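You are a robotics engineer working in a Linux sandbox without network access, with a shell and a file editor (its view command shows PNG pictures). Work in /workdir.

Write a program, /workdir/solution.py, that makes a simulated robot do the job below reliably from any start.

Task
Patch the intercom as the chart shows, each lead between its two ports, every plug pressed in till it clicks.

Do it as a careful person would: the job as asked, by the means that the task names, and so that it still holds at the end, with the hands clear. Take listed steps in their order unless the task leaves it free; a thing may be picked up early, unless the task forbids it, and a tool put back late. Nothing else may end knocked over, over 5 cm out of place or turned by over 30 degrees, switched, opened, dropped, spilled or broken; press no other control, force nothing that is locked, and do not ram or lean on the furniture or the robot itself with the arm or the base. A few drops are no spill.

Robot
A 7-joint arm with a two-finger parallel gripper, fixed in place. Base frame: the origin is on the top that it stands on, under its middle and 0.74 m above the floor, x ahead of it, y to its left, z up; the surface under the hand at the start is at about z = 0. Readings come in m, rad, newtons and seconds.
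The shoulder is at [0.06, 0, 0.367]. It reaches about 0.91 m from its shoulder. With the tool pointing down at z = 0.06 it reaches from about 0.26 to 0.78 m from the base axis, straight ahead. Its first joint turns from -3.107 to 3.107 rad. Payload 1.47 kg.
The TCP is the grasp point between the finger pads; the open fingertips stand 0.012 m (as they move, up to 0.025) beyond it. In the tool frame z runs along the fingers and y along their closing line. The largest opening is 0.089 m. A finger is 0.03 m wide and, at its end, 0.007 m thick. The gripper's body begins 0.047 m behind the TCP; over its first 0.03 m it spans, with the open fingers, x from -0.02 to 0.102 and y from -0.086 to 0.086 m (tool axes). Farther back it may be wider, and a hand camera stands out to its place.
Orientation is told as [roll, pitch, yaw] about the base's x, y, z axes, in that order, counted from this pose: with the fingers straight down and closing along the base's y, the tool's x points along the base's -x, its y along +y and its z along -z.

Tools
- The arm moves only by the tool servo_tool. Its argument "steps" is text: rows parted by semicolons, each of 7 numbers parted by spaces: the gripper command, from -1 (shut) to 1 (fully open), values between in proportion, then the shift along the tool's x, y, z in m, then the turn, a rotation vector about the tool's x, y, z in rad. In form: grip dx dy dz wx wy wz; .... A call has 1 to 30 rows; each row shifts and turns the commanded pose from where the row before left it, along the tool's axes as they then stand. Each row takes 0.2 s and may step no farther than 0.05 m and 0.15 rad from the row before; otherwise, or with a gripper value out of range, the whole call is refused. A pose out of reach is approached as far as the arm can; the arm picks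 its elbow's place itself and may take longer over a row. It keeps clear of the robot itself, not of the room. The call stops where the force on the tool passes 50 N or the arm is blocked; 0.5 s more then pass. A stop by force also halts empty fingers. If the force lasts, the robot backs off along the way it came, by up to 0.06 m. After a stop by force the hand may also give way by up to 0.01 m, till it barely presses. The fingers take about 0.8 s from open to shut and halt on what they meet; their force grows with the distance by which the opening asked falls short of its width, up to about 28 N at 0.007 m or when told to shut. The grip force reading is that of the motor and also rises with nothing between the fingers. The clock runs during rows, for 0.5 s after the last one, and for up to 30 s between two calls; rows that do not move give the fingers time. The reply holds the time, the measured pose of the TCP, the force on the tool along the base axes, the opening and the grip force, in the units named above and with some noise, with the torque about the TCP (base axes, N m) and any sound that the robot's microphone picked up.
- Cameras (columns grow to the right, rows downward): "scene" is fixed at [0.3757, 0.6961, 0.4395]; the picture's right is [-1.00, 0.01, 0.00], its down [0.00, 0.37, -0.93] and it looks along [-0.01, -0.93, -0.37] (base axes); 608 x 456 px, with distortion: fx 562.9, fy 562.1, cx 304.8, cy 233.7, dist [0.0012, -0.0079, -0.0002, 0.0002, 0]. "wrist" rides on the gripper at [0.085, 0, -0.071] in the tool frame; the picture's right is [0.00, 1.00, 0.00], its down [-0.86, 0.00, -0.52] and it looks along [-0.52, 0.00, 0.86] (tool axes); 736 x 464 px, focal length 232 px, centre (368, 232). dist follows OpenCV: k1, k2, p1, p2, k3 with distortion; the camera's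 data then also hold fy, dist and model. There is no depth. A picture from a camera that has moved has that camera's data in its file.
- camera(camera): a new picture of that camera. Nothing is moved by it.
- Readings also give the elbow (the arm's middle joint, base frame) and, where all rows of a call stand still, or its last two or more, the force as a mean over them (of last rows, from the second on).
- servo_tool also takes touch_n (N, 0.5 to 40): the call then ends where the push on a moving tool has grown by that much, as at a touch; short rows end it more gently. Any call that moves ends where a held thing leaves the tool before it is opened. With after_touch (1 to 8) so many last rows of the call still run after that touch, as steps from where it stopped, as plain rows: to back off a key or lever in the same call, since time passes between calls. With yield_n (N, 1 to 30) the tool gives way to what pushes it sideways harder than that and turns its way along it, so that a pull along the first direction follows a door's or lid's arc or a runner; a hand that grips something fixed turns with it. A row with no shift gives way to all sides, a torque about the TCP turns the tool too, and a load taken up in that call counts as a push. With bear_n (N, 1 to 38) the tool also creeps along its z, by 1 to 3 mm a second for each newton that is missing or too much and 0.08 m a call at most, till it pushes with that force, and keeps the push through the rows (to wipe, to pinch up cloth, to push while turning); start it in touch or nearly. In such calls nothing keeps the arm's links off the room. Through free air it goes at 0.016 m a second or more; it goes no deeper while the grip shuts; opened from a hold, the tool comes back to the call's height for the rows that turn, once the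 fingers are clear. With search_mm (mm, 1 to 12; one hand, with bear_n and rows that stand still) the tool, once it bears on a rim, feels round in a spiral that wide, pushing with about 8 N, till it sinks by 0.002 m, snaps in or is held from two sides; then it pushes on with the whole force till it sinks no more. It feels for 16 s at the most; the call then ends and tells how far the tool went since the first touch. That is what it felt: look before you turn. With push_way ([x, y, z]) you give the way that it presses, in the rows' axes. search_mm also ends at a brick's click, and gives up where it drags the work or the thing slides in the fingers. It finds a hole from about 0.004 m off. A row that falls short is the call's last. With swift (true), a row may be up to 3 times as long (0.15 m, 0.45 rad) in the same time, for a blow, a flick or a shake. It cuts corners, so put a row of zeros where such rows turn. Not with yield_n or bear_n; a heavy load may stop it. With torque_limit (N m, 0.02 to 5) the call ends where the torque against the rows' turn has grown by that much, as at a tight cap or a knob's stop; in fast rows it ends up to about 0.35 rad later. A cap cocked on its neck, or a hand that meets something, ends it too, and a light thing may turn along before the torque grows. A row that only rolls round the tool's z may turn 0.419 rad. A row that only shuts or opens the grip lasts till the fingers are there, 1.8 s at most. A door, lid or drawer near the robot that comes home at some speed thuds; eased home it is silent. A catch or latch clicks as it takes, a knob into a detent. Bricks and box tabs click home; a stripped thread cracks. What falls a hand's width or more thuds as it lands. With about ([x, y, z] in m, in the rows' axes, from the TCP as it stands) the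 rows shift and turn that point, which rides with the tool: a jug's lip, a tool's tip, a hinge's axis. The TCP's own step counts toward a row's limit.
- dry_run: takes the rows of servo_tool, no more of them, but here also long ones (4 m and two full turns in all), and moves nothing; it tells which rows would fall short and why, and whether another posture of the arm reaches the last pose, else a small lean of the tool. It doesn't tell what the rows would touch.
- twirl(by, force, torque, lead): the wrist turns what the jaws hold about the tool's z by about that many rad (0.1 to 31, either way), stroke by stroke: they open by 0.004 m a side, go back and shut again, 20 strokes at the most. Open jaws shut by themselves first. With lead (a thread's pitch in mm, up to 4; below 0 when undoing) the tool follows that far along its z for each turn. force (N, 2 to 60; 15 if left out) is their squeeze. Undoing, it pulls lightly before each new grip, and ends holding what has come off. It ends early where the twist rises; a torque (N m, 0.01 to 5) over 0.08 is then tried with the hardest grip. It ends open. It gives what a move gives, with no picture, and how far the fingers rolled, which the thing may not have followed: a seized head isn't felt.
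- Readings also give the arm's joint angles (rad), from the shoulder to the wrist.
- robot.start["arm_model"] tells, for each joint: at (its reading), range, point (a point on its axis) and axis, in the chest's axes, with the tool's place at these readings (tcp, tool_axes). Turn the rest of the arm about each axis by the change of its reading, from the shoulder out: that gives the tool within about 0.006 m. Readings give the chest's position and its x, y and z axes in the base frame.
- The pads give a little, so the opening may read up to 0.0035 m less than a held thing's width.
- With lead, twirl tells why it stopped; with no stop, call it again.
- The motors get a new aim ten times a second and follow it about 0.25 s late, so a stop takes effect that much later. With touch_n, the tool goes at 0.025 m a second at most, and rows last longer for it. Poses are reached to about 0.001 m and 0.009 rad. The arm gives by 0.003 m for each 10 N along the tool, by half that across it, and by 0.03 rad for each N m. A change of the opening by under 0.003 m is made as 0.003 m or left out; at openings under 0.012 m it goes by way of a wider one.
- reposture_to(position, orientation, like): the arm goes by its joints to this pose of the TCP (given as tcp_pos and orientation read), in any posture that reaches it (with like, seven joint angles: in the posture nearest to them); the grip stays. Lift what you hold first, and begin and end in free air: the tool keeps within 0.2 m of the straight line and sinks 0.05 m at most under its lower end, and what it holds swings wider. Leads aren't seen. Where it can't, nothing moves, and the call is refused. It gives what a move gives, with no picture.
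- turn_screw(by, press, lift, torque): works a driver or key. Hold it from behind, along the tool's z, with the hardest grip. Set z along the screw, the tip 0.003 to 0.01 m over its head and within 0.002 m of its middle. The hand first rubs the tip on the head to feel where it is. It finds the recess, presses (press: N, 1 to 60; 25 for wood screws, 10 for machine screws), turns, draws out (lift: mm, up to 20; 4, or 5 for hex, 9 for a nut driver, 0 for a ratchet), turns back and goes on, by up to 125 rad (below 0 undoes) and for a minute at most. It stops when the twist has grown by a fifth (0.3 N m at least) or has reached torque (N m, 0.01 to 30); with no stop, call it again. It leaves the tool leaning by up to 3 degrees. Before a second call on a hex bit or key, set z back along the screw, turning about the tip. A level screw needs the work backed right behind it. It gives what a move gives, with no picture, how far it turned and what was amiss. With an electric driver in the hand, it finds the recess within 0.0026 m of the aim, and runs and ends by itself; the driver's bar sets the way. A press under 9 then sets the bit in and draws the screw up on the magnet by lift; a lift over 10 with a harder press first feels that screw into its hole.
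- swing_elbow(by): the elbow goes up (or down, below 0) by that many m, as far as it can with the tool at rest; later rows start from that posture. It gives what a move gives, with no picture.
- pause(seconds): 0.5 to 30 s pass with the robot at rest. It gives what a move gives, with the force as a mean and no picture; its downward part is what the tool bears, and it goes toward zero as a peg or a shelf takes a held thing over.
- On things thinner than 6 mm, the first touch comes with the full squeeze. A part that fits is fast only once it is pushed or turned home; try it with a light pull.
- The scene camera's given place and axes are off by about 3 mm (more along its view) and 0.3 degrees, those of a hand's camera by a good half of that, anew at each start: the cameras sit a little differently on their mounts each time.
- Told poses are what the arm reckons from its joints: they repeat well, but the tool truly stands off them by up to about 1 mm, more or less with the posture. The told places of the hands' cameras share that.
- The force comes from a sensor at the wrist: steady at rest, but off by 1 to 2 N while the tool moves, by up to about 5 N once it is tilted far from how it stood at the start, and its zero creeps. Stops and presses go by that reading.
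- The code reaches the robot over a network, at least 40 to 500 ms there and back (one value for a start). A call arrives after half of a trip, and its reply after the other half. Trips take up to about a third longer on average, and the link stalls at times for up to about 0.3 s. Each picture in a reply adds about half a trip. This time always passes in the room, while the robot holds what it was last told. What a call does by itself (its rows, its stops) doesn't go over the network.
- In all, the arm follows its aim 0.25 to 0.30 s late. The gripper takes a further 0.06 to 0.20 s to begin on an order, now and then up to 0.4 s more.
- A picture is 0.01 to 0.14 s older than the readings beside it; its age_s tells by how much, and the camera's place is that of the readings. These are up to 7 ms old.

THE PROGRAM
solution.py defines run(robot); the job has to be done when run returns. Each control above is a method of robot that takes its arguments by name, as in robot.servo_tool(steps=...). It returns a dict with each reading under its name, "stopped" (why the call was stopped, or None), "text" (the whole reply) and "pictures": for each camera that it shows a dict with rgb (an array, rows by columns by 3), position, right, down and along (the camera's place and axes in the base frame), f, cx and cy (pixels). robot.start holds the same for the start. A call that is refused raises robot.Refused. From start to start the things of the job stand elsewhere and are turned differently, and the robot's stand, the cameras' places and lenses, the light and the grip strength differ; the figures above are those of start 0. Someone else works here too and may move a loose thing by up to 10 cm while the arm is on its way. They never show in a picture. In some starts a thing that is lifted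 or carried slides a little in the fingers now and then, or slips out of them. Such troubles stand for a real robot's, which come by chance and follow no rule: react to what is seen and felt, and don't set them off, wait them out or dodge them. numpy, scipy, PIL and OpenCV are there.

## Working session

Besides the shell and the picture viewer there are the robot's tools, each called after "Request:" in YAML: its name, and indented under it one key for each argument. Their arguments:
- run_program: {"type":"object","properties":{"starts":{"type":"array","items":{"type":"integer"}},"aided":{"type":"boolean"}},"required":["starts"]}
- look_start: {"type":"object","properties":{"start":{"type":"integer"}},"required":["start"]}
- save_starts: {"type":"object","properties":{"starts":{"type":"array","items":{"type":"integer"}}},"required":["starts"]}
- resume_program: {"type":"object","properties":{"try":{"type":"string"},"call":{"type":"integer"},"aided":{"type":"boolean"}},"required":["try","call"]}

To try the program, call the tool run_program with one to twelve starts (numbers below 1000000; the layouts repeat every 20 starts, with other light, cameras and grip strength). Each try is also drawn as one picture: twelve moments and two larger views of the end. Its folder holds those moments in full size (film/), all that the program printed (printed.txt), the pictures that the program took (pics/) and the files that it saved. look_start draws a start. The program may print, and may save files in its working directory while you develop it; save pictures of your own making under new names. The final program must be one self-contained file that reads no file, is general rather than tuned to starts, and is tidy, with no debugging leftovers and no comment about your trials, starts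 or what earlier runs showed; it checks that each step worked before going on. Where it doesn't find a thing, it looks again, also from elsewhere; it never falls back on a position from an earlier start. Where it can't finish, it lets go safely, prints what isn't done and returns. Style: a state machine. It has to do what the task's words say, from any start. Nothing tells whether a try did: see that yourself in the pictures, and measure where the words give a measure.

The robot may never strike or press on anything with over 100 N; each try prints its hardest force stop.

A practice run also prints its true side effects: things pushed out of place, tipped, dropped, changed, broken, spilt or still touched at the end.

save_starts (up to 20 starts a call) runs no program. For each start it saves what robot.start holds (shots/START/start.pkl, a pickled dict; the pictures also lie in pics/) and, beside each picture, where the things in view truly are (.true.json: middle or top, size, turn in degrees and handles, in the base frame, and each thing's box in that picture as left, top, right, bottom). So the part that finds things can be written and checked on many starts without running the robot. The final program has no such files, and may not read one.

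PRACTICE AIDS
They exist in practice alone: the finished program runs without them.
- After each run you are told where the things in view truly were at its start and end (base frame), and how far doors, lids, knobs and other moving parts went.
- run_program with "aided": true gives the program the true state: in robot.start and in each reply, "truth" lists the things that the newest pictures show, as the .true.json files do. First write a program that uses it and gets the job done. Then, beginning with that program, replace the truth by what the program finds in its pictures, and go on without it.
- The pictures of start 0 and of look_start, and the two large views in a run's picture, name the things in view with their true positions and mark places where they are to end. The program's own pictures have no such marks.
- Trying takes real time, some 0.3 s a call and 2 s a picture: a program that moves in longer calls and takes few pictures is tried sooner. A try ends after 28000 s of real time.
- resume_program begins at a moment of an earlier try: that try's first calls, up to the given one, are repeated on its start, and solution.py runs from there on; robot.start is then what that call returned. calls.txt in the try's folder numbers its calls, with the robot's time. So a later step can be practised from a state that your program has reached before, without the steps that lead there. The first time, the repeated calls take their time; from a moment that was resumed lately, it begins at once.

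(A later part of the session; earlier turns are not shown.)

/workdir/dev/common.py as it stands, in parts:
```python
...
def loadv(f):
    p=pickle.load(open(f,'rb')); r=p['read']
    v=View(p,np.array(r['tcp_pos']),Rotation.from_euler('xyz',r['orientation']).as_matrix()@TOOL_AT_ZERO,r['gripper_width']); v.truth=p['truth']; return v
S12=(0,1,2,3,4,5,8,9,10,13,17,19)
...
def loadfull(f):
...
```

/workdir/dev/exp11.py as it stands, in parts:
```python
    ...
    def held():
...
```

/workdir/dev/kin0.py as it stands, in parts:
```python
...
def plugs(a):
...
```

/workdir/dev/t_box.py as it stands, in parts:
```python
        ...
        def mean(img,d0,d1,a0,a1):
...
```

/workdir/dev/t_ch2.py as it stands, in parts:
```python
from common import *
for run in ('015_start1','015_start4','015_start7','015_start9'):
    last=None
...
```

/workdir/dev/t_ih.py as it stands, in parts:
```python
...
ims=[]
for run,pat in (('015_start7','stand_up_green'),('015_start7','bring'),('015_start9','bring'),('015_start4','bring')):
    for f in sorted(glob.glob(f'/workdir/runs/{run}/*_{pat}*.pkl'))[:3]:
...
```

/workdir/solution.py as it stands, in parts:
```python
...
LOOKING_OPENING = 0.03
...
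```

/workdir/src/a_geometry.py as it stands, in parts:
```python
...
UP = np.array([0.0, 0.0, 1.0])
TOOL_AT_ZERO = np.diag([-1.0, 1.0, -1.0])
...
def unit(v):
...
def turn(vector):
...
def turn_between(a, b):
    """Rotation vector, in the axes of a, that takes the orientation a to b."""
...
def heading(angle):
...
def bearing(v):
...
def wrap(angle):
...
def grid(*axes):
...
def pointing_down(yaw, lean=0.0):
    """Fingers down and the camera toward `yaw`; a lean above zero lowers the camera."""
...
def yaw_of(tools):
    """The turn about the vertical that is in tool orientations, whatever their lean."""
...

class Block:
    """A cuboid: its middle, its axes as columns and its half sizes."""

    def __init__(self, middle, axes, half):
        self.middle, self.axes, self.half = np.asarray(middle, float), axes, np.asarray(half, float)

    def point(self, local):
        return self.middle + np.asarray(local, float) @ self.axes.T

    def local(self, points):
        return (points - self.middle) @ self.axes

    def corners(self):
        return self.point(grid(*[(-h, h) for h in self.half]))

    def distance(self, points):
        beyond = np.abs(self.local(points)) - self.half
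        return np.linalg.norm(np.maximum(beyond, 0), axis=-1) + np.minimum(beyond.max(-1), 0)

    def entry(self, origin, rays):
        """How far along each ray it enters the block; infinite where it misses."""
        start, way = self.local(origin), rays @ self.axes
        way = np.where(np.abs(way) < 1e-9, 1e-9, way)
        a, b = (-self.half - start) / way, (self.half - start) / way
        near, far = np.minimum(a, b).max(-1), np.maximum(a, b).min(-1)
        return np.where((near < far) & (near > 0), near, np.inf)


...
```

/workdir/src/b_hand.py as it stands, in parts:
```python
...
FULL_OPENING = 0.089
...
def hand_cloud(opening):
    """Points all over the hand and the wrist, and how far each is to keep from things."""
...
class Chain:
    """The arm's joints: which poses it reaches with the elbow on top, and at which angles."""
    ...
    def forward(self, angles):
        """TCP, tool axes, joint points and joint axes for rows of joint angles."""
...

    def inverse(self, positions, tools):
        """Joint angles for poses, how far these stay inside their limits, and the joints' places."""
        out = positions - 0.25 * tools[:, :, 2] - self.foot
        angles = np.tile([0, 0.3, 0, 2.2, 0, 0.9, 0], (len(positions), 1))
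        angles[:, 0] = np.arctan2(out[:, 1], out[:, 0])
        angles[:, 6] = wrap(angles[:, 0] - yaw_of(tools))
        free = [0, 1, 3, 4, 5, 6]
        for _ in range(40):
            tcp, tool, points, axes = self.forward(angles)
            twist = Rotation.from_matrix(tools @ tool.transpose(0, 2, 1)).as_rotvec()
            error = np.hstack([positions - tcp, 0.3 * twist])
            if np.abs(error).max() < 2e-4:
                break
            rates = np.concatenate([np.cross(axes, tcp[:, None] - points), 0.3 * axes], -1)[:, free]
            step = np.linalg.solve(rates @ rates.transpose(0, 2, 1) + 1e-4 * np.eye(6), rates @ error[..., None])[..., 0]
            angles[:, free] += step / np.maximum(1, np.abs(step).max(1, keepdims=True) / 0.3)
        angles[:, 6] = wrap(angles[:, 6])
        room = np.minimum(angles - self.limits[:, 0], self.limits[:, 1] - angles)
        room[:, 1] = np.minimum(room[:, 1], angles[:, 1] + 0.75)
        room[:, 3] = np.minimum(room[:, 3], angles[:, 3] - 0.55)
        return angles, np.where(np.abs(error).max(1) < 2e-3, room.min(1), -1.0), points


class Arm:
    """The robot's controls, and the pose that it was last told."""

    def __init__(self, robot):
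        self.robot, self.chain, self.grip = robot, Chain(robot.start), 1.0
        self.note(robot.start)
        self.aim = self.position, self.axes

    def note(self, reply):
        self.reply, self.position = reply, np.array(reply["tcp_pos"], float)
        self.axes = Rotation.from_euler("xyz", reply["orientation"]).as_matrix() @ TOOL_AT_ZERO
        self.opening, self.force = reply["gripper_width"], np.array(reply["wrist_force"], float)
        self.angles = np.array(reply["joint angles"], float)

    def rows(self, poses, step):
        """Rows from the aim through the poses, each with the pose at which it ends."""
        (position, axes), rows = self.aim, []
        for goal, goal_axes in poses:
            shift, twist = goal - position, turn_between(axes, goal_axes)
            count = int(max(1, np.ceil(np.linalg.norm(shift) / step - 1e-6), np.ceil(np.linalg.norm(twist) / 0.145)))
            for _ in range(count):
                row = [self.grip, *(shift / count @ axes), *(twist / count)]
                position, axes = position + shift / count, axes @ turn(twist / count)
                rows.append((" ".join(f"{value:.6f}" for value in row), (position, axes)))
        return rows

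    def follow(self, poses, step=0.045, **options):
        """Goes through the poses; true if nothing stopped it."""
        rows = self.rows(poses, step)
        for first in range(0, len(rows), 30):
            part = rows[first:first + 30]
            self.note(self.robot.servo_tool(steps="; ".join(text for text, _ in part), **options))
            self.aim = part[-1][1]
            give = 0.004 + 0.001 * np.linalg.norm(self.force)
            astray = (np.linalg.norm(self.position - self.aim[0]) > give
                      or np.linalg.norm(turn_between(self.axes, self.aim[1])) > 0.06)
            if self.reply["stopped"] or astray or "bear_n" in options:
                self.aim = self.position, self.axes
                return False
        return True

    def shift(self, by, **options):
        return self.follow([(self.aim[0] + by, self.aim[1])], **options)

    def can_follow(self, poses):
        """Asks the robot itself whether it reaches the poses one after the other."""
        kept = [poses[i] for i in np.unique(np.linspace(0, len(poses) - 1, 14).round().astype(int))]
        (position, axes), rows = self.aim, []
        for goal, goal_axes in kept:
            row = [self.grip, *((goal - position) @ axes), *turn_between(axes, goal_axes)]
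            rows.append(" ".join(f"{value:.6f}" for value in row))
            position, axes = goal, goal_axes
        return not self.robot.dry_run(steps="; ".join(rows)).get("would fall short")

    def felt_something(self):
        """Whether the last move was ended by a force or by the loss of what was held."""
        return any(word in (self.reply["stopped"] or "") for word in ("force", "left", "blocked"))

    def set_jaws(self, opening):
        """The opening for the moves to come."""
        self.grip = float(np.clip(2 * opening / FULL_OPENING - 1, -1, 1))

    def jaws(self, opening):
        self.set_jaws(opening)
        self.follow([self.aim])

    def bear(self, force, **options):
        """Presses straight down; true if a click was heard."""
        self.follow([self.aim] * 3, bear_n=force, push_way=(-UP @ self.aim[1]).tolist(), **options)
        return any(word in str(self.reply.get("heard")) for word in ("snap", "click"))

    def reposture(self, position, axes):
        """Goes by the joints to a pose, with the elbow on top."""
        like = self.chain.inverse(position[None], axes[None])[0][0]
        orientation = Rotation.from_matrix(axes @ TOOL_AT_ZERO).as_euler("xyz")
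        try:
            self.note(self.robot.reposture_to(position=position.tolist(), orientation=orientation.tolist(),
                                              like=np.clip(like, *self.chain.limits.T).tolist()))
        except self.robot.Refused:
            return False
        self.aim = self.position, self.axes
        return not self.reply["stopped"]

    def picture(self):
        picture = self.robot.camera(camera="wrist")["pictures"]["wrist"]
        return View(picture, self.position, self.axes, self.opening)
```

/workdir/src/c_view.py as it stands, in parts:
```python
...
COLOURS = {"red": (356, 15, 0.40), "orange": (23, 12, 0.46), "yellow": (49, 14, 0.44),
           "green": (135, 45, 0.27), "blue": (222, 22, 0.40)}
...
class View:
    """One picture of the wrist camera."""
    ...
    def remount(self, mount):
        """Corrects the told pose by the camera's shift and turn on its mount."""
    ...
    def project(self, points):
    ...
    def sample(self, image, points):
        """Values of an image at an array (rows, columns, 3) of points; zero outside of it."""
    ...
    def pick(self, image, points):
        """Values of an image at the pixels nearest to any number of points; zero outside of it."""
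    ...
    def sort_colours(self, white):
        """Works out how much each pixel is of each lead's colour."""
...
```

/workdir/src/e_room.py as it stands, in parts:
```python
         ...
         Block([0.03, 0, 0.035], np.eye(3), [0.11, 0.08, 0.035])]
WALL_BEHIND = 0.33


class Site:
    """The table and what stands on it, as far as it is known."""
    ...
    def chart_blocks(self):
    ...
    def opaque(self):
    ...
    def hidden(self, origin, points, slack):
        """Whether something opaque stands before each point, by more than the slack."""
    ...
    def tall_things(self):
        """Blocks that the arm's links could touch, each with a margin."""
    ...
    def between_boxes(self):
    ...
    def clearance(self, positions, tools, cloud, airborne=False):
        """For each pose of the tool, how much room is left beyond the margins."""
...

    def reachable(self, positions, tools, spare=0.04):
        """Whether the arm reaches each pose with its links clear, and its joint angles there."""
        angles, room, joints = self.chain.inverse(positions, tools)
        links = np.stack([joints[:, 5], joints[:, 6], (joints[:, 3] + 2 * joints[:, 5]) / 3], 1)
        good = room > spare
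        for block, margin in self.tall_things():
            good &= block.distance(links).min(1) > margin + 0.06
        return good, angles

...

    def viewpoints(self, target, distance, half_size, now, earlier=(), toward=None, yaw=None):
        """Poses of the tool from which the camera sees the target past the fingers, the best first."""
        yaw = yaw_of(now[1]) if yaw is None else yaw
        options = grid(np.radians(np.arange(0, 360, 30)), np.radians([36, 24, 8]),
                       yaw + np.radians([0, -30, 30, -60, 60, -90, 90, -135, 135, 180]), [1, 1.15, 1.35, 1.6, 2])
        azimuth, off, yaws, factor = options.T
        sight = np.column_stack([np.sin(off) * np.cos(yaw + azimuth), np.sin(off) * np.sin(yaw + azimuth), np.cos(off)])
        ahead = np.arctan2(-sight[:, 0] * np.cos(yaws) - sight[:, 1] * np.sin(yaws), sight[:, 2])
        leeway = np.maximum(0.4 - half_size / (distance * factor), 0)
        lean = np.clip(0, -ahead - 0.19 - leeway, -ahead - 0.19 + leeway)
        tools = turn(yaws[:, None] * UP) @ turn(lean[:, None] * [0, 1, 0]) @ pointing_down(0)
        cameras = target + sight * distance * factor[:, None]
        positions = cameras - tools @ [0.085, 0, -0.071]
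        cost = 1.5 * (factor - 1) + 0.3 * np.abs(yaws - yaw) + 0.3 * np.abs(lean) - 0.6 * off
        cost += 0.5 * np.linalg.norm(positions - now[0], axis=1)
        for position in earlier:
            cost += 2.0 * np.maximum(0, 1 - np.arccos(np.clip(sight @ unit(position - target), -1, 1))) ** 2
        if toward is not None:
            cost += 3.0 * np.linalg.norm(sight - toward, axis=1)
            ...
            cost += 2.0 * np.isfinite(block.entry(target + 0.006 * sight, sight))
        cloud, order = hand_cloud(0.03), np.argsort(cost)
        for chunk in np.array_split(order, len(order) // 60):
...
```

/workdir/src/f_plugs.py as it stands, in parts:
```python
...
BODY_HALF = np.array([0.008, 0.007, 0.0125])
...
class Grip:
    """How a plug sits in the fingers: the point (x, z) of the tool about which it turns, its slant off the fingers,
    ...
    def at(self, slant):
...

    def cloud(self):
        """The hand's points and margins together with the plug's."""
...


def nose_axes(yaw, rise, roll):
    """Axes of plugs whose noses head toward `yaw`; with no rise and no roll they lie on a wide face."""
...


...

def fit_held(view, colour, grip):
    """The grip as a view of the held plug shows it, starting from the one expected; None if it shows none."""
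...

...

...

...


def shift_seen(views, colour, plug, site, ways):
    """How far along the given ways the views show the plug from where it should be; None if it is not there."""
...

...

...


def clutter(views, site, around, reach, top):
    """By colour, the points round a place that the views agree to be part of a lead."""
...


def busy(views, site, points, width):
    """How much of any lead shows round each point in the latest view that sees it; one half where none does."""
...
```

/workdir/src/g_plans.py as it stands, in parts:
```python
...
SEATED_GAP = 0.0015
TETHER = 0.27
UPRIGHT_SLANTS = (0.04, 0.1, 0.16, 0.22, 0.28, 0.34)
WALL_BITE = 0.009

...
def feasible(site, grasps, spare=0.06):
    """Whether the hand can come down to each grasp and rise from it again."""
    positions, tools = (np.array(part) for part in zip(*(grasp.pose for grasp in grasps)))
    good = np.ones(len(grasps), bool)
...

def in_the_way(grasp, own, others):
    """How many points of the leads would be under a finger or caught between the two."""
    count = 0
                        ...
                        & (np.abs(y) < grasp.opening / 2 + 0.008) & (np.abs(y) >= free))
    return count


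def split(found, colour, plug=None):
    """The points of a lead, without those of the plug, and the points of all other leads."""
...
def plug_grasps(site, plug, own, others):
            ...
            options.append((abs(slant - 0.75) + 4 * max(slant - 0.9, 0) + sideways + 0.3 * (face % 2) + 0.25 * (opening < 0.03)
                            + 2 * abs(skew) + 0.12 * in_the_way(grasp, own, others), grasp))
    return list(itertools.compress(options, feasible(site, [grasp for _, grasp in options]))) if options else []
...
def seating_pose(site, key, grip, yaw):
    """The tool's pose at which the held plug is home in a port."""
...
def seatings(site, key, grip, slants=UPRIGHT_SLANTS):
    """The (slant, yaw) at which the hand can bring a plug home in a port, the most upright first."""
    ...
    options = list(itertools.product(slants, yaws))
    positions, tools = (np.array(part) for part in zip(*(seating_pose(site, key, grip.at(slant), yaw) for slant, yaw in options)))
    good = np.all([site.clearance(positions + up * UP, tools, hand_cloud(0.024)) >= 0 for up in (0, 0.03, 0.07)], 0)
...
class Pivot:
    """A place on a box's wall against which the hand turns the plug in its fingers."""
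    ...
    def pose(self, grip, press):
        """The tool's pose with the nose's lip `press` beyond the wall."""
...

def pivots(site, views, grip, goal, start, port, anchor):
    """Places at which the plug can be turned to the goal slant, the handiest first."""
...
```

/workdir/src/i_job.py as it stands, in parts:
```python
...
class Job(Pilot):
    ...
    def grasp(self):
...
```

View /workdir/dev/v.png

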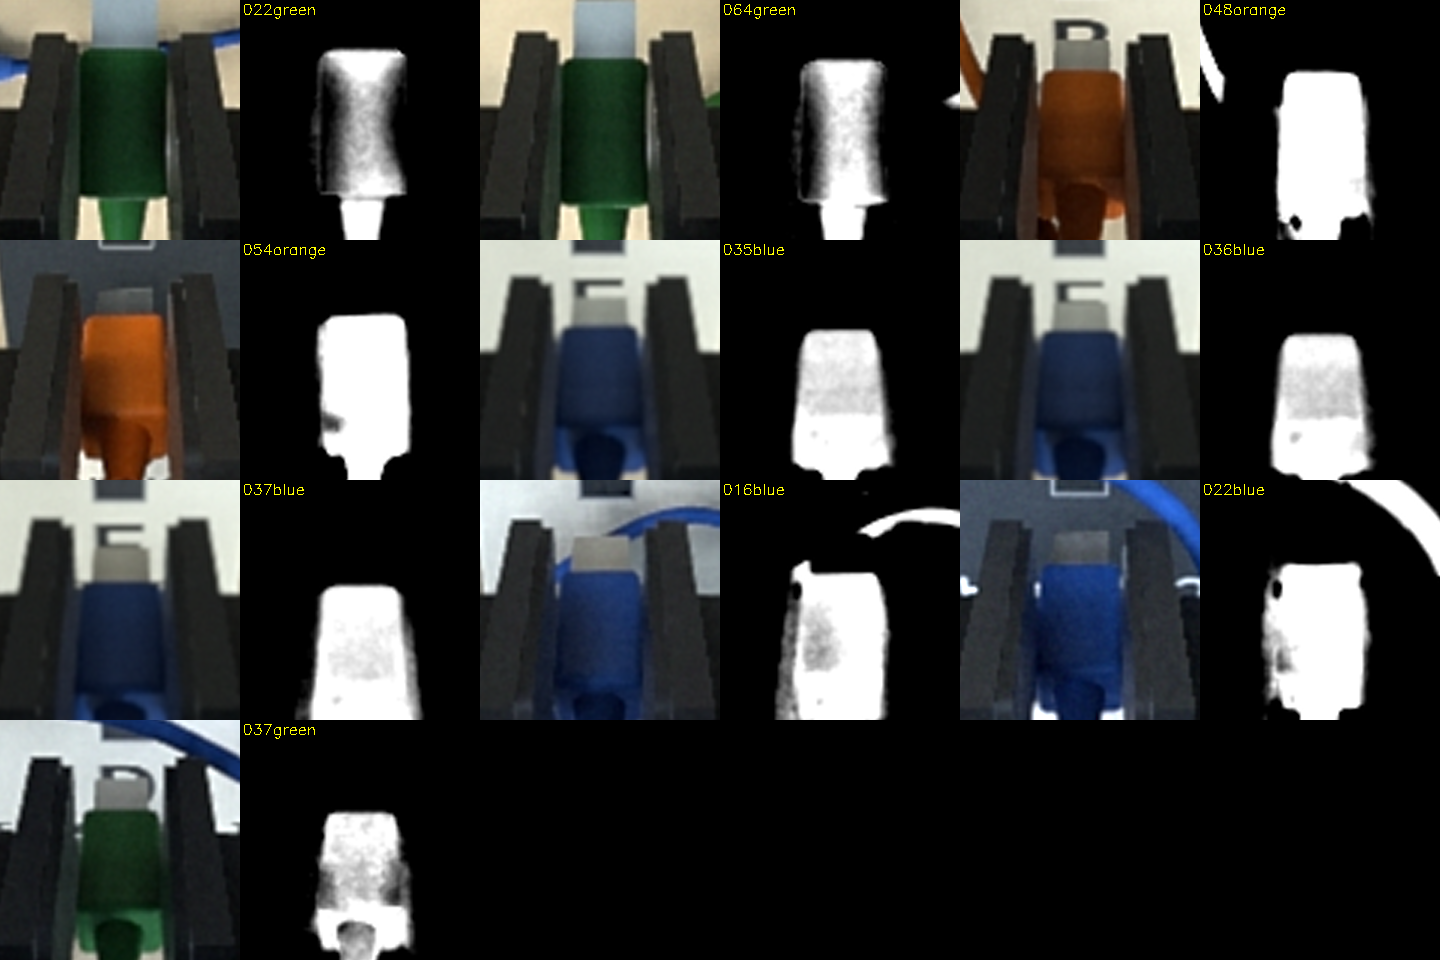

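```bash
cd /workdir; cp -r src src_v1; python3 - <<'E'
import re
def sub(path,a,b,new):
    s=open(path).read(); i=s.index(a); j=s.index(b,i) if b else len(s); open(path,'w').write(s[:i]+new+s[j:])
def rep(path,a,b):
    s=open(path).read(); assert s.count(a)==1,(path,a,s.count(a)); open(path,'w').write(s.replace(a,b))

# ---------------- hand
p='src/b_hand.py'
rep(p,'''    def inverse(self, positions, tools):''','''    def roll(self, positions, tools):
        """Roughly the last joint's angle at poses."""
        out = positions - 0.25 * tools[..., 2] - self.foot
        return wrap(np.arctan2(out[..., 1], out[..., 0]) - yaw_of(tools))

    def inverse(self, positions, tools):''')
rep(p,"angles[:, 6] = wrap(angles[:, 0] - yaw_of(tools))","angles[:, 6] = self.roll(positions, tools)")
rep(p,"        return angles, np.where(","        room[:, 4] = 2.0 - np.abs(angles[:, 4])\n        return angles, np.where(")
sub(p,'class Arm:',None,'''class Arm:
    """The robot's controls, the pose that it was last told, and the sounds heard so far."""

    def __init__(self, robot):
        self.robot, self.chain, self.grip = robot, Chain(robot.start), 1.0
        self.clicks = self.pops = 0
        self.note(robot.start)
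        self.aim = self.position, self.axes

    def note(self, reply):
        self.reply, self.position = reply, np.array(reply["tcp_pos"], float)
        self.axes = Rotation.from_euler("xyz", reply["orientation"]).as_matrix() @ TOOL_AT_ZERO
        self.opening, self.force = reply["gripper_width"], np.array(reply["wrist_force"], float)
        self.angles = np.array(reply["joint angles"], float)
        heard = str(reply.get("heard"))
        self.clicks += "snap" in heard or "click" in heard
        self.pops += "pop" in heard

    def rows(self, poses, step, swivel):
        """Rows from the aim through the poses, each with the pose at which it ends."""
        (position, axes), rows = self.aim, []
        for goal, goal_axes in poses:
            shift, twist = goal - position, turn_between(axes, goal_axes)
            count = int(np.ceil(max(np.linalg.norm(shift) / step, np.linalg.norm(twist) / swivel, 1) - 1e-6))
            for _ in range(count):
                row = [self.grip, *(shift / count @ axes), *(twist / count)]
                position, axes = position + shift / count, axes @ turn(twist / count)
                rows.append((" ".join(f"{value:.6f}" for value in row), (position, axes)))
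        return rows

    def follow(self, poses, step=0.03, swivel=0.065, **options):
        """Goes through the poses; true if nothing stopped it."""
        rows = self.rows(poses, step, swivel)
        for first in range(0, len(rows), 30):
            part = rows[first:first + 30]
            self.note(self.robot.servo_tool(steps="; ".join(text for text, _ in part), **options))
            self.aim = part[-1][1]
            give = 0.006 + 0.002 * np.linalg.norm(self.force)
            astray = np.linalg.norm(self.position - self.aim[0]) > give or np.linalg.norm(turn_between(self.axes, self.aim[1])) > 0.08
            if self.reply["stopped"] or astray or "bear_n" in options:
                self.aim = self.position, self.axes
                return False
        return True

    def shift(self, by, **options):
        return self.follow([(self.aim[0] + by, self.aim[1])], **options)

    def rest(self):
        """Stands still, so that the force is read as a mean; that force."""
        self.follow([self.aim] * 3)
        return self.force

    def felt_something(self):
        """Whether the last move was ended by a force or by the loss of what was held."""
        return any(word in (self.reply["stopped"] or "") for word in ("force", "left", "blocked"))

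    def set_jaws(self, opening):
        """The opening for the moves to come."""
        self.grip = float(np.clip(2 * opening / FULL_OPENING - 1, -1, 1))

    def jaws(self, opening):
        self.set_jaws(opening)
        self.follow([self.aim])

    def feel_for_hole(self, force):
        """Bears straight down and feels round in a spiral."""
        self.follow([self.aim] * 3, bear_n=force, search_mm=4, push_way=(-UP @ self.aim[1]).tolist())

    def reposture(self, pose, like):
        """Goes by the joints to a pose, in the posture nearest to the given one."""
        orientation = Rotation.from_matrix(pose[1] @ TOOL_AT_ZERO).as_euler("xyz")
        try:
            self.note(self.robot.reposture_to(position=pose[0].tolist(), orientation=orientation.tolist(),
                                              like=np.clip(like, *self.chain.limits.T).tolist()))
        except self.robot.Refused:
            return False
        self.aim = self.position, self.axes
        return not self.reply["stopped"]

    def swing(self, postures, pose):
        """Goes by the joints through postures, the last of which is that of the pose."""
        stops = np.vstack([np.linspace(a, b, 2 + int(abs(b[0] - a[0]) / 0.9))[1:] for a, b in zip([self.angles, *postures], postures)])
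        poses = list(zip(*self.chain.forward(stops)[:2]))[:-1] + [pose]
        return all(self.reposture(*stop) for stop in zip(poses, stops))

    def picture(self):
        reply = self.robot.camera(camera="wrist")
        if "tcp_pos" in reply:
            self.note(reply)
        return View(reply["pictures"]["wrist"], self.position, self.axes, self.opening)


''')

# ---------------- room
p='src/e_room.py'
rep(p,"WALL_BEHIND = 0.33\n","WALL_BEHIND = 0.33\nLOOKING_OPENING = 0.03\nTETHER = 0.27\n")
sub(p,'    def reachable(','    def viewpoints(','''    def links_clear(self, joints, spare):
        """Whether the forearm and the wrist keep off what is tall, for rows of the joints' places."""
        links = np.stack([joints[:, 5], joints[:, 6], (joints[:, 3] + 2 * joints[:, 5]) / 3], 1)
        return np.all([block.distance(links).min(1) > margin + spare for block, margin in self.tall_things()], 0)

    def reachable(self, positions, tools, spare=0.04):
        """Whether the arm reaches each pose with its links clear, and its joint angles there."""
        angles, room, joints = self.chain.inverse(positions, tools)
        return (room > spare) & self.links_clear(joints, 0.06), angles

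    def levels(self, pose, cloud):
        """The heights, from the pose's own up, at which the hand over it is clear of all cables."""
        heights = pose[0][2] + np.arange(0, 0.3, 0.01)
        positions = np.array([[*pose[0][:2], height] for height in heights])
        return heights[self.clearance(positions, np.tile(pose[1], (len(heights), 1, 1)), cloud, airborne=True) > -0.001]

    def swing_is_clear(self, postures, cloud, airborne=True):
        """Whether nothing is in the way of the joints going evenly from each posture to the next."""
        angles = np.vstack([np.linspace(a, b, 2 + int(np.abs((b - a) * [3, 3, 2, 2, 1, 1, 1]).max() / 0.15))
                            for a, b in zip(postures, postures[1:])])
        positions, tools, joints, _ = self.chain.forward(angles)
        allowed = min(self.clearance(positions[:1], tools[:1], cloud)[0], 0) - 0.006
        return self.links_clear(joints[1:], 0.045).all() and self.clearance(positions, tools, cloud, airborne).min() > allowed

    def swing(self, start, goal):
        """Postures that take the empty hand from a posture to a pose or to over it, and where they end; or None."""
        cloud = hand_cloud(LOOKING_OPENING)
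        high = self.chain.inverse((self.chain.foot + [0.33, 0, 0.34])[None], pointing_down(0)[None])[0][0]
        above = [at_height(goal, height) for height in self.levels(goal, cloud)[:17:4]]
        good, ends = self.reachable(*stacked(above), 0.02) if above else ([], [])
        ways = [(index + 2.5 * len(stops), index, stops) for index in np.flatnonzero(good) for stops in ((), (0.5,), (0, 1))]
        for _, index, stops in sorted(ways):
            postures = [np.where([1, 0, 0, 0, 0, 0, 1], start + t * (ends[index] - start), high) for t in stops] + [ends[index]]
            if self.swing_is_clear([start, *postures], cloud):
                return postures, above[index]
        return None

    def crossing(self, start, goal, sweep, bulge):
        """Poses along an arc round the robot, with the hand turning by `sweep`."""
        (a, a_axes), (b, b_axes), foot = start, goal, self.chain.foot
        yaws = yaw_of(a_axes), yaw_of(b_axes)
        leans = [turn_between(pointing_down(yaw), axes) for yaw, axes in zip(yaws, (a_axes, b_axes))]
        polar = np.array([[np.linalg.norm((p - foot)[:2]), bearing(p - foot), p[2]] for p in (a, b)])
        count = 2 + int(max((np.linalg.norm(b - a) + 2 * abs(bulge)) / 0.03, abs(sweep) / 0.125,
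                            np.linalg.norm(leans[1] - leans[0]) / 0.125))
        poses = []
        for t in np.linspace(0, 1, count)[1:]:
            radius, angle, z = polar[0] + t * (polar[1] - polar[0])
            poses.append((foot + (radius + bulge * np.sin(np.pi * t)) * heading(angle) + z * UP,
                          pointing_down(yaws[0] + t * sweep) @ turn(leans[0] + t * (leans[1] - leans[0]))))
        return poses

    def carriage(self, start, goal, cloud, last_joint, anchor, extra_height):
        """Poses that take what is held up from start and across to over the goal without a touch, or None."""
        short, lifted = wrap(yaw_of(goal[1]) - yaw_of(start[1])), at_height(start, start[0][2] + 0.03)
        upright = start[0], pointing_down(yaw_of(start[1]))
        ways = grid((0, 0.03, 0.06, 0.1, 0.15, 0.22), (short, short - np.copysign(2 * np.pi, short)), (0, 0.06, -0.08), (0, 1))
        lowest = [self.levels(pose, cloud)[:1] for pose in (upright, start, goal)]
        slack = None if anchor is None else max(np.linalg.norm(start[0] - anchor) + 0.015, TETHER + 0.04)
        for more, sweep, bulge, leaning in ways[np.argsort(np.abs(ways) @ [1, 0.01, 0.5, 0.07])]:
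            if not len(lowest[int(leaning)]) or not len(lowest[2]):
                continue
            heights = np.array([max(lowest[int(leaning)][0], lifted[0][2]), lowest[2][0]]) + extra_height
            heights = np.maximum(heights, heights.min() + more)
            top = at_height(start if leaning else upright, heights[0])
            rise, across = self.crossing(lifted, top, 0, 0), self.crossing(top, at_height(goal, heights[1]), sweep, bulge)
            positions, tools = stacked(rise + across)
            if slack is not None and np.linalg.norm(positions - anchor, axis=1).max() > slack:
                continue
            if min(self.clearance(*stacked(rise), cloud).min(), self.clearance(*stacked(across), cloud, airborne=True).min()) < -0.003:
                continue
            good, angles = self.reachable(positions, tools, -0.09)
            if good.all() and np.abs(np.diff(angles[:, 6], prepend=last_joint)).max() < 2.5:
                return [lifted] + rise + across
        return None

''')
rep(p,'''        yaw = yaw_of(now[1]) if yaw is None else yaw
''','''        yaw, free = (yaw_of(now[1]), True) if yaw is None else (yaw, False)
''')
rep(p,'''        cost += 0.5 * np.linalg.norm(positions - now[0], axis=1)
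''','''        cost += 0.5 * np.linalg.norm(positions - now[0], axis=1)
        cost += 0.1 * free * np.abs(self.chain.roll(positions, tools) - self.chain.roll(*now))
''')
rep(p,"cloud, order = hand_cloud(0.03), np.argsort(cost)","cloud, order = hand_cloud(LOOKING_OPENING), np.argsort(cost)")
p='src/a_geometry.py'
rep(p,'class Block:','''def at_height(pose, height):
    return np.array([*pose[0][:2], height]), pose[1]


def stacked(poses):
    """The positions and the orientations of poses as two arrays."""
    return tuple(np.array(part) for part in zip(*poses))


class Block:''')

# ---------------- plugs
p='src/f_plugs.py'
sub(p,'    def cloud(self):','def nose_axes','''    def slid(self, along):
        """The grip with the plug so much farther out along its nose."""
        return Grip(self.pivot + along * self.plug().nose[::2], self.slant, self.wide)


def cloud_with(held):
    """The hand's points and margins together with those of a plug in it."""
    points, margins = hand_cloud(0.016)
    return np.vstack([points, held.block.corners()]), np.append(margins, np.zeros(8))


''')
sub(p,'def fit_held(','def shift_seen','''def fit_held(view, colour, grips):
    """The one of the grips at which a view shows the held plug's colour end at its nose; None if it shows no such edge."""
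    contrast = []
    for grip in grips:
        face = grid([BODY_HALF[int(grip.wide)]], (-0.003, 0, 0.003), np.arange(-0.0055, 0.006, 0.001))
        points = view.tcp + (grip.plug().origin + face @ turn([0, grip.slant, 0]).T) @ view.tool.T
        contrast.append(-2 * np.mean(view.sample(view.colour[colour], points[None])[0] * np.sign(face[:, 2])))
    return grips[np.argmax(contrast)] if max(contrast) > 0.4 else None


''')
sub(p,'def clutter(','def busy','''def clutter(views, site, plugs, around, reach, top):
    """By colour, the points round a place at which the views show leads besides the given plugs.

    What a pixel shows is put as low as the views allow, so that their rays do not meet in empty air."""
    steps = np.arange(-reach, reach, 0.003)
    points = around * [1, 1, 0] + grid(steps, steps, np.arange(0.002, top, 0.003))
    for view in views:
        empty = view.pick(view.clear * (cv2.dilate(view.coloured, np.ones((3, 3))) < 0.45), points) > 0
        empty[empty] = ~site.hidden(view.position, points[empty], 0.002)
        points = points[~empty]
    points = points[np.all([block.distance(points) > 0 for block in site.opaque()], 0) &
                    np.all([block.distance(points) > 0.008 for block in site.chart_blocks()[:1]], 0)]
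    shown = np.array([[view.pick(cv2.dilate(view.colour[name], np.ones((3, 3))), points) > 0.45 for name in COLOURS] for view in views])
    shown &= np.array([(view.pick(view.clear, points) > 0) & ~site.hidden(view.position, points, 0.002) for view in views])[:, None]
    lift = np.minimum.reduce([points[:, 2]] + [box.distance(points) for box in site.boxes])
    fresh, label = [np.ones(view.grey.shape, np.uint8) for view in views], np.full(len(points), -1)
    for view, image in zip(views, fresh):
        for plug in plugs:
            cv2.fillConvexPoly(image, cv2.convexHull(view.project(plug.block.corners())[0].astype(np.int32)), 0)
    for low, high in ((0, 0.006), (0.006, 0.015), (0.015, 0.03), (0.03, top)):
        votes = sum(seen * view.pick(image, points) for seen, view, image in zip(shown, views, fresh))
        found = (lift > low) & (lift <= high) & (votes.max(0) >= 2)
        label[found] = votes.argmax(0)[found]
        for view, image in zip(views, fresh):
            for pixel in np.round(view.project(points[found])[0]).astype(int).tolist():
                cv2.circle(image, pixel, 3, 0, -1)
    return {name: points[label == index] for index, name in enumerate(COLOURS)}


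''')

# ---------------- plans
p='src/g_plans.py'
rep(p,"TETHER = 0.27\n","")
rep(p,"WALL_BITE = 0.009","WALL_BITE = 0.010")
rep(p,"positions, tools = (np.array(part) for part in zip(*(grasp.pose for grasp in grasps)))","positions, tools = stacked(grasp.pose for grasp in grasps)")
rep(p,"positions, tools = (np.array(part) for part in zip(*(seating_pose(site, key, grip.at(slant), yaw) for slant, yaw in options)))","positions, tools = stacked(seating_pose(site, key, grip.at(slant), yaw) for slant, yaw in options)")
rep(p,'''    """How many points of the leads would be under a finger or caught between the two."""''','''    """The cost of the points of leads that would be under a finger or caught between the two."""''')
rep(p,"    return count\n","    return min(0.1 * count, 1.5) + 0.004 * count\n")
s=open(p).read().replace("0.12 * in_the_way(","in_the_way("); open(p,'w').write(s)
sub(p,'def pivots(',None,'''def pivots(site, views, grip, goal, start, key, anchor, failed):
    """Places at which the plug can be turned to the goal slant, the handiest first."""
    roll, port, options = site.chain.roll, site.boxes[key[0]].ports[key[1]], []
    final = roll(*stacked(seating_pose(site, key, grip.at(goal), yaw) for _, yaw in seatings(site, key, grip, [goal])))
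    for box in site.boxes:
        for axis, side, lean in itertools.product((0, 1), (-1, 1), {0, max(goal - 0.04, 0)}):
            outward, reach = side * box.axes[:, axis], box.half[1 - axis] - 0.015
            inner = axis == 0 and outward @ (site.between_boxes() - box.middle) > 0
            for along in np.linspace(-reach, reach, 2 * int(reach / 0.015) + 1):
                spot = box.middle + box.half[axis] * outward + along * box.axes[:, 1 - axis] + (box.half[2] - WALL_BITE) * UP
                place = Pivot(spot, -outward, lean)
                turning = abs(roll(spot, place.axes) - roll(*start)) + np.abs(final - roll(spot, place.axes)).min()
                if anchor is None or np.linalg.norm(spot - anchor) < TETHER - 0.03:
                    options.append((0.2 * inner + np.linalg.norm(spot - port) + np.linalg.norm(spot - start[0]) + 0.05 * turning
                                    + 0.3 * sum(np.linalg.norm(spot - other) < 0.035 for other in failed) - 0.1 * lean, place))
    edges = np.array([place.spot + (WALL_BITE + 0.001) * UP for _, place in options])
    order = np.argsort([cost for cost, _ in options] + 0.2 * busy(views, site, edges, 0.02))
    for chunk in np.array_split(order, 1 + len(order) // 15):
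        places = [options[index][1] for index in chunk]
        tools, good = np.array([place.axes for place in places]), np.ones(len(places), bool)
        for slant, press, up in ((grip.slant, -0.01, 0), (grip.slant, -0.01, 0.05), (grip.slant, -0.01, 0.11),
                                 ((grip.slant + goal) / 2, 0.003, 0.002), (goal, 0.004, 0), (goal, -0.008, 0.05)):
            positions = np.array([place.pose(grip.at(slant), press)[0] for place in places]) + up * UP
            good &= site.clearance(positions, tools, cloud_with(grip.at(slant).plug()) if press < 0 else hand_cloud(0.016)) >= 0
            good &= site.reachable(positions, tools, 0.06)[0]
        yield from itertools.compress(places, good)


''')
E
cat > src/h_moves.py <<'E'
# ---------------------------------------------------------------------------------- moving and looking

SNAG_FORCE = 5


class Pilot:
    """Takes the hand about the site and takes pictures there."""

    def __init__(self, robot):
        self.arm = Arm(robot)
        self.site = Site(self.arm.chain)
        self.mount, self.white = np.zeros(6), None
        self.views = collections.deque(maxlen=8)

    def picture(self):
        view = self.arm.picture()
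        view.remount(self.mount)
        if self.white is not None:
            view.sort_colours(self.white)
            self.views.append(view)
        return view

    def straighten(self, cloud):
        """Brings the elbow back on top, where it has wandered and the hand has room to sway."""
        arm, site = self.arm, self.site
        good, angles = site.reachable(*stacked([arm.aim]), 0.01)
        if good[0] and 0.35 < np.abs(angles[0] - arm.angles).max() < 4 and site.swing_is_clear([arm.angles, angles[0]], cloud, False):
            arm.reposture(arm.aim, angles[0])

    def climb(self, height):
        """Straight up to a height; where a cable holds the hand, it gives way toward the pull and tries again."""
        arm = self.arm
        for _ in range(4):
            if height - arm.aim[0][2] < 0.003 or arm.follow([at_height(arm.aim, height)], touch_n=SNAG_FORCE):
                return True
            aside = arm.aim[0] + 0.025 * unit(arm.force * [1, 1, 0]), arm.aim[1]
            if not arm.felt_something():
                break
            if self.site.clearance(*stacked([aside]), hand_cloud(LOOKING_OPENING))[0] > 0:
                arm.follow([aside], touch_n=SNAG_FORCE)
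        return False

    def travel(self, goal):
        """Takes the empty hand up out of the cables and by the joints to a pose; true if it got there."""
        arm = self.arm
        levels = self.site.levels(arm.aim, hand_cloud(LOOKING_OPENING))
        if len(levels) and levels[0] > arm.aim[0][2]:
            self.climb(levels[0] + 0.01)
        plan = self.site.swing(arm.angles, goal)
        if plan is None or not arm.swing(*plan):
            return False
        return np.linalg.norm(arm.aim[0] - goal[0]) < 0.004 or arm.follow([goal], step=0.02)

    def carry(self, way, goal, cloud):
        """Takes what is held slowly along a way and down to a pose; true if it got there."""
        arm = self.arm
        for first in range(0, len(way), 14):
            if not arm.follow(way[first:first + 14], touch_n=SNAG_FORCE):
                return False
            self.straighten(cloud)
        return arm.follow([goal], touch_n=SNAG_FORCE)

    def look(self, target, distance, half_size, **wishes):
        """A picture of a target from the best place that the hand gets to, or None."""
        for goal in itertools.islice(self.site.viewpoints(target, distance, half_size, self.arm.aim, **wishes), 12):
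            if self.travel(goal):
                return self.picture()
        return None

    def look_round(self, target, count, earlier=()):
        """Close pictures of a target from different sides."""
        views = []
        for _ in range(count):
            view = self.look(target, 0.22, 0.035, earlier=[view.position for view in [*earlier, *views]])
            views += [view] * (view is not None)
        return views

    def overview(self, bearings):
        """Pictures of the table from high up all round the robot."""
        arm = self.arm
        for angle in np.radians(sorted(bearings, reverse=bool(arm.position[1] > 0))):
            if self.travel((arm.chain.foot + 0.40 * heading(angle) + 0.36 * UP, pointing_down(angle, -0.35))):
                yield self.picture()


E
cd dev; cat > t_ih2.py <<'E'
from common import *
for run in ('015_start7','015_start9','015_start4','015_start1'):
    for f in sorted(glob.glob(f'/workdir/runs/{run}/*_stand_up*.pkl')+glob.glob(f'/workdir/runs/{run}/*_bring*.pkl')):
        v=loadfull(f); c=v.raw['colour']
        T=[t for t in v.truth if t['name']==c+' plug']
        if not T: continue
        t=min(T,key=lambda t:np.linalg.norm(np.array(t['centre'])-v.tcp)); y=np.radians(t['yaw']-90); ti=np.radians(t['tilt'])
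        ns=[(s*np.sin(ti)*heading(y)-np.cos(ti)*UP)@v.tool for s in (1,-1)]; n=max(ns,key=lambda n:n[0]) if ti>.4 else ns[0]
        o=(np.array(t['centre'])-v.tcp)@v.tool+.0105*n; sl=np.arctan2(n[0],n[2]); pv=o-.019*n+.003*np.array([n[2],0,-n[0]])
        g=Grip(pv[::2],sl,v.raw['read']['gripper_width']>.015); ds=np.arange(-.008,.0081,.00025); G=[g.slid(d) for d in ds]; r=fit_held(v,c,G)
        print(run[4:],f.split('/')[-1][:-4],round(sl,2),None if r is None else round(ds[G.index(r)]*1000,1),end=' | ')
E
python3 t_ih2.py; python3 t_cl.py 015_start1 11 12 13
```

```text
start7 022_stand_up_green 0.85 1.0 | start7 047_stand_up_orange 0.87 0.0 | start7 048_bring_orange 0.07 1.0 | start7 053_stand_up_orange 1.05 1.0 | start7 054_bring_orange 0.02 -1.5 | start7 059_stand_up_blue 0.71 -0.7 | start7 064_stand_up_green 0.7 0.5 | start7 073_stand_up_yellow 0.69 1.3 | start7 078_stand_up_blue 0.85 -0.2 | start9 015_stand_up_green 0.71 -0.2 | start9 034_stand_up_blue 0.72 0.8 | start9 035_bring_blue -0.01 -1.5 | start9 036_bring_blue -0.03 -2.5 | start9 037_bring_blue 0.03 -2.2 | start9 038_bring_blue 0.02 -1.5 | start9 045_stand_up_red 0.72 -1.5 | start9 046_bring_red 0.35 -1.7 | start9 047_bring_red 0.3 -0.7 | start9 058_stand_up_orange 0.73 -0.2 | start9 059_bring_orange 0.09 -1.2 | start9 060_bring_orange 0.08 -0.7 | start9 061_bring_orange 0.08 -1.2 | start9 062_bring_orange 0.09 -0.5 | start4 015_stand_up_blue 1.05 1.5 | start4 016_bring_blue 0.12 -1.5 | start4 021_stand_up_blue 1.05 1.3 | start4 022_bring_blue -0.0 1.0 | start4 036_stand_up_green 0.99 1.5 | start4 037_bring_green 0.08 -2.0 | start4 038_bring_green 0.08 -0.7 | start4 039_bring_green 0.1 -1.5 | start4 066_stand_up_red 0.56 -0.7 | start4 067_bring_red 0.11 -1.2 | start1 035_stand_up_orange 0.86 0.3 | start1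 036_bring_orange 0.15 0.3 | start1 037_bring_orange 0.13 -0.7 | start1 038_bring_orange 0.15 -0.5 | start1 047_stand_up_orange 0.77 -0.7 | start1 082_stand_up_red 0.7 0.0 | start1 083_bring_red -0.03 0.0 | start1 091_stand_up_red 0.83 0.0 | Traceback (most recent call last):
  File "/workdir/dev/t_cl.py", line 4, in <module>
    t=time.time(); F=clutter(V,site,m,.1,.1); print(time.time()-t,{k:len(x) for k,x in F.items()},[v.position-m for v in V])
                     ~~~~~~~^^^^^^^^^^^^^^^^
TypeError: clutter() missing 1 required positional argument: 'top'
```

```bash
cd /workdir/dev; sed -i 's/F=clutter(V,site,m,.1,.1)/F=clutter(V,site,P,m,.1,.1)/' t_cl.py; python3 t_cl.py 015_start1 11 12 13
```

```text
0.31482744216918945 {'red': 320, 'orange': 0, 'yellow': 163, 'green': 0, 'blue': 0} [array([ 0.11 , -0.112,  0.244]), array([ 0.106, -0.116,  0.188]), array([-0.01 ,  0.106,  0.19 ])]
```

View /workdir/dev/v.png

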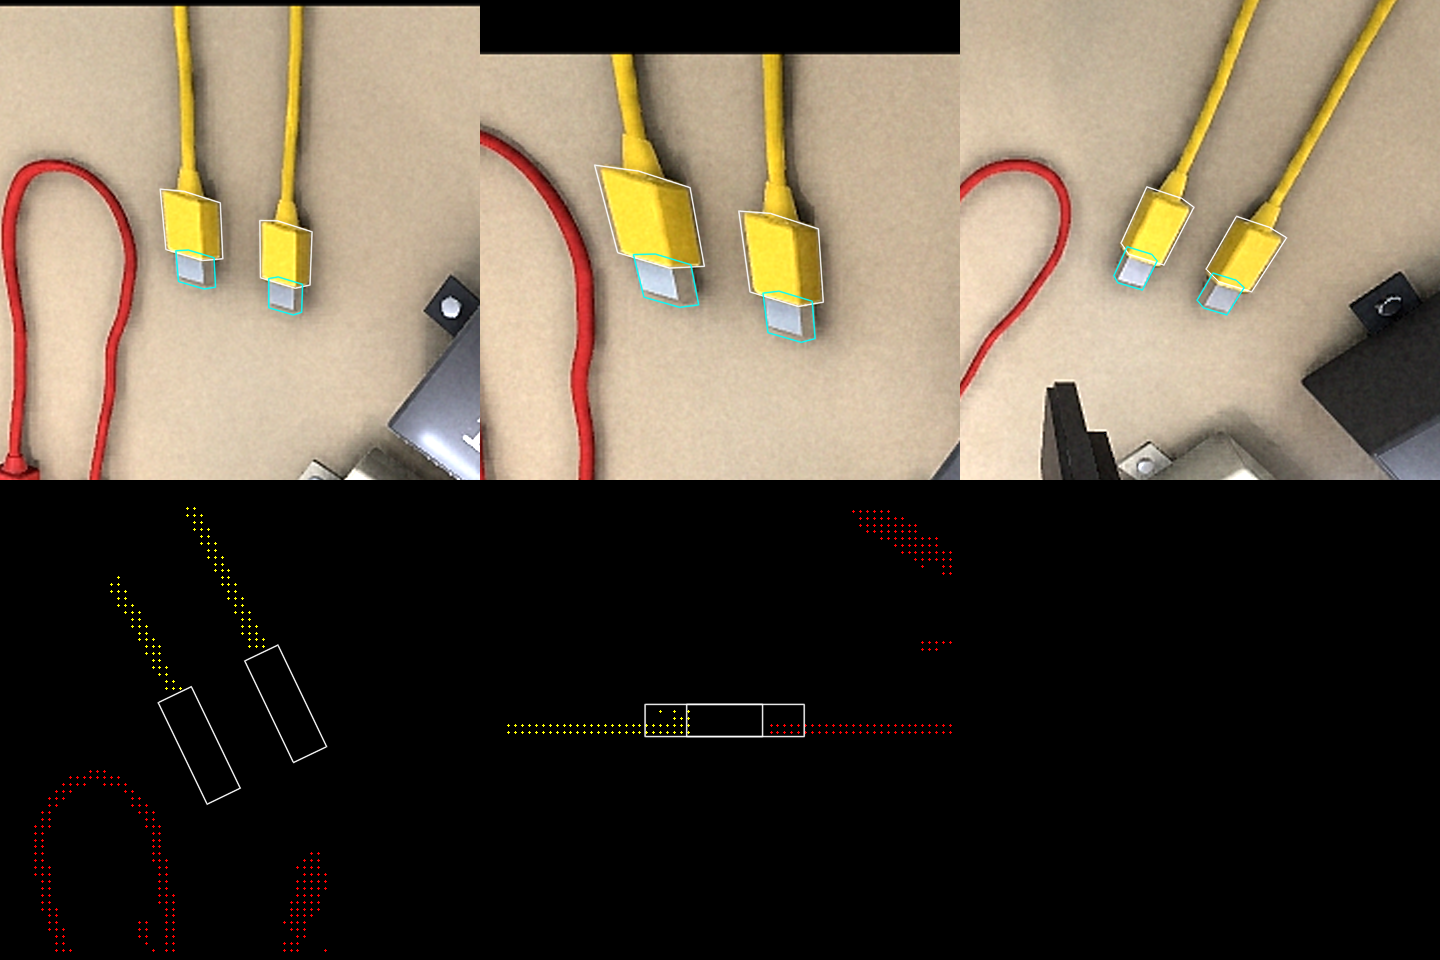

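```bash
cd /workdir; wc -l src/*.py; grep -n "def " src/e_room.py src/h_moves.py src/f_plugs.py | cut -c1-110; grep -n "route\|\.cloud()\|\.bear(" src/*.py | cut -c1-140
```

```text
  122 src/a_geometry.py
  192 src/b_hand.py
   75 src/c_view.py
  218 src/d_site.py
  182 src/e_room.py
  267 src/f_plugs.py
  202 src/g_plans.py
   85 src/h_moves.py
  361 src/i_job.py
 1704 total
src/e_room.py:13:    def __init__(self, chain):
src/e_room.py:17:    def chart_blocks(self):
src/e_room.py:24:    def opaque(self):
src/e_room.py:27:    def first_hit(self, origin, rays):
src/e_room.py:32:    def hidden(self, origin, points, slack):
src/e_room.py:37:    def seated_blocks(self, colour=None):
src/e_room.py:41:    def tall_things(self):
src/e_room.py:49:    def obstacles(self, airborne):
src/e_room.py:63:    def between_boxes(self):
src/e_room.py:66:    def clearance(self, positions, tools, cloud, airborne=False):
src/e_room.py:77:    def links_clear(self, joints, spare):
src/e_room.py:82:    def reachable(self, positions, tools, spare=0.04):
src/e_room.py:87:    def levels(self, pose, cloud):
src/e_room.py:93:    def swing_is_clear(self, postures, cloud, airborne=True):
src/e_room.py:101:    def swing(self, start, goal):
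src/e_room.py:114:    def crossing(self, start, goal, sweep, bulge):
src/e_room.py:129:    def carriage(self, start, goal, cloud, last_joint, anchor, extra_height):
src/e_room.py:153:    def viewpoints(self, target, distance, half_size, now, earlier=(), toward=None, yaw=None
src/h_moves.py:9:    def __init__(self, robot):
src/h_moves.py:15:    def picture(self):
src/h_moves.py:23:    def straighten(self, cloud):
src/h_moves.py:30:    def climb(self, height):
src/h_moves.py:43:    def travel(self, goal):
src/h_moves.py:54:    def carry(self, way, goal, cloud):
src/h_moves.py:63:    def look(self, target, distance, half_size, **wishes):
src/h_moves.py:70:    def look_round(self, target, count, earlier=()):
src/h_moves.py:78:    def overview(self, bearings):
src/f_plugs.py:13:    def __init__(self, origin, axes):
src/f_plugs.py:18:    def carried(self, position, axes):
src/f_plugs.py:27:    def __init__(self, pivot, slant, wide):
src/f_plugs.py:30:    def plug(self):
src/f_plugs.py:36:    def at(self, slant):
src/f_plugs.py:39:    def lip(self):
src/f_plugs.py:43:    def slid(self, along):
src/f_plugs.py:48:def cloud_with(held):
src/f_plugs.py:54:def nose_axes(yaw, rise, roll):
src/f_plugs.py:63:    def __init__(self, view, colour, spot, cell, visible):
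src/f_plugs.py:75:    def cover(self, middles, axes):
src/f_plugs.py:82:        def part(width, height, back, front, rounding):
src/f_plugs.py:96:    def gain(self, middles, axes):
src/f_plugs.py:101:    def misses(self, plug):
src/f_plugs.py:104:    def support(self, plug):
src/f_plugs.py:110:def refined(misses, start, steps):
src/f_plugs.py:118:def plug_spots(views, colour, site):
src/f_plugs.py:149:def fit_plug(views, colour, spot, site, taken):
src/f_plugs.py:153:    def visible(view, points):
src/f_plugs.py:158:    def sunk(middles, axes):
src/f_plugs.py:163:    def score(rows):
src/f_plugs.py:167:    def plug_at(row):
src/f_plugs.py:171:    def misses(row):
src/f_plugs.py:191:def find_plugs(views, colour, site, near):
src/f_plugs.py:203:def fit_held(view, colour, grips):
src/f_plugs.py:213:def shift_seen(views, colour, plug, site, ways):
src/f_plugs.py:215:    def visible(view, points):
src/f_plugs.py:218:    def moved(amounts):
src/f_plugs.py:228:def clutter(views, site, plugs, around, reach, top):
src/f_plugs.py:257:def busy(views, site, points, width):
src/i_job.py:233:            if feasible(site, [down])[0] and site.route(arm.aim, (position + 0.02 * UP, axes), cloud, arm.angles[6]):
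src/i_job.py:271:            if site.route(arm.aim, hover, self.grip.cloud(), arm.angles[6]):
src/i_job.py:275:        if not self.travel(hover, self.grip.cloud(), touch_n=SNAG_FORCE) or not self.check_grip():
src/i_job.py:305:            if site.route(arm.aim, hover, self.grip.cloud(), arm.angles[6]):
src/i_job.py:307:                if not self.travel(hover, self.grip.cloud(), touch_n=SNAG_FORCE) or not self.check_grip():
src/i_job.py:321:            clicked = arm.bear(25, search_mm=4)
```

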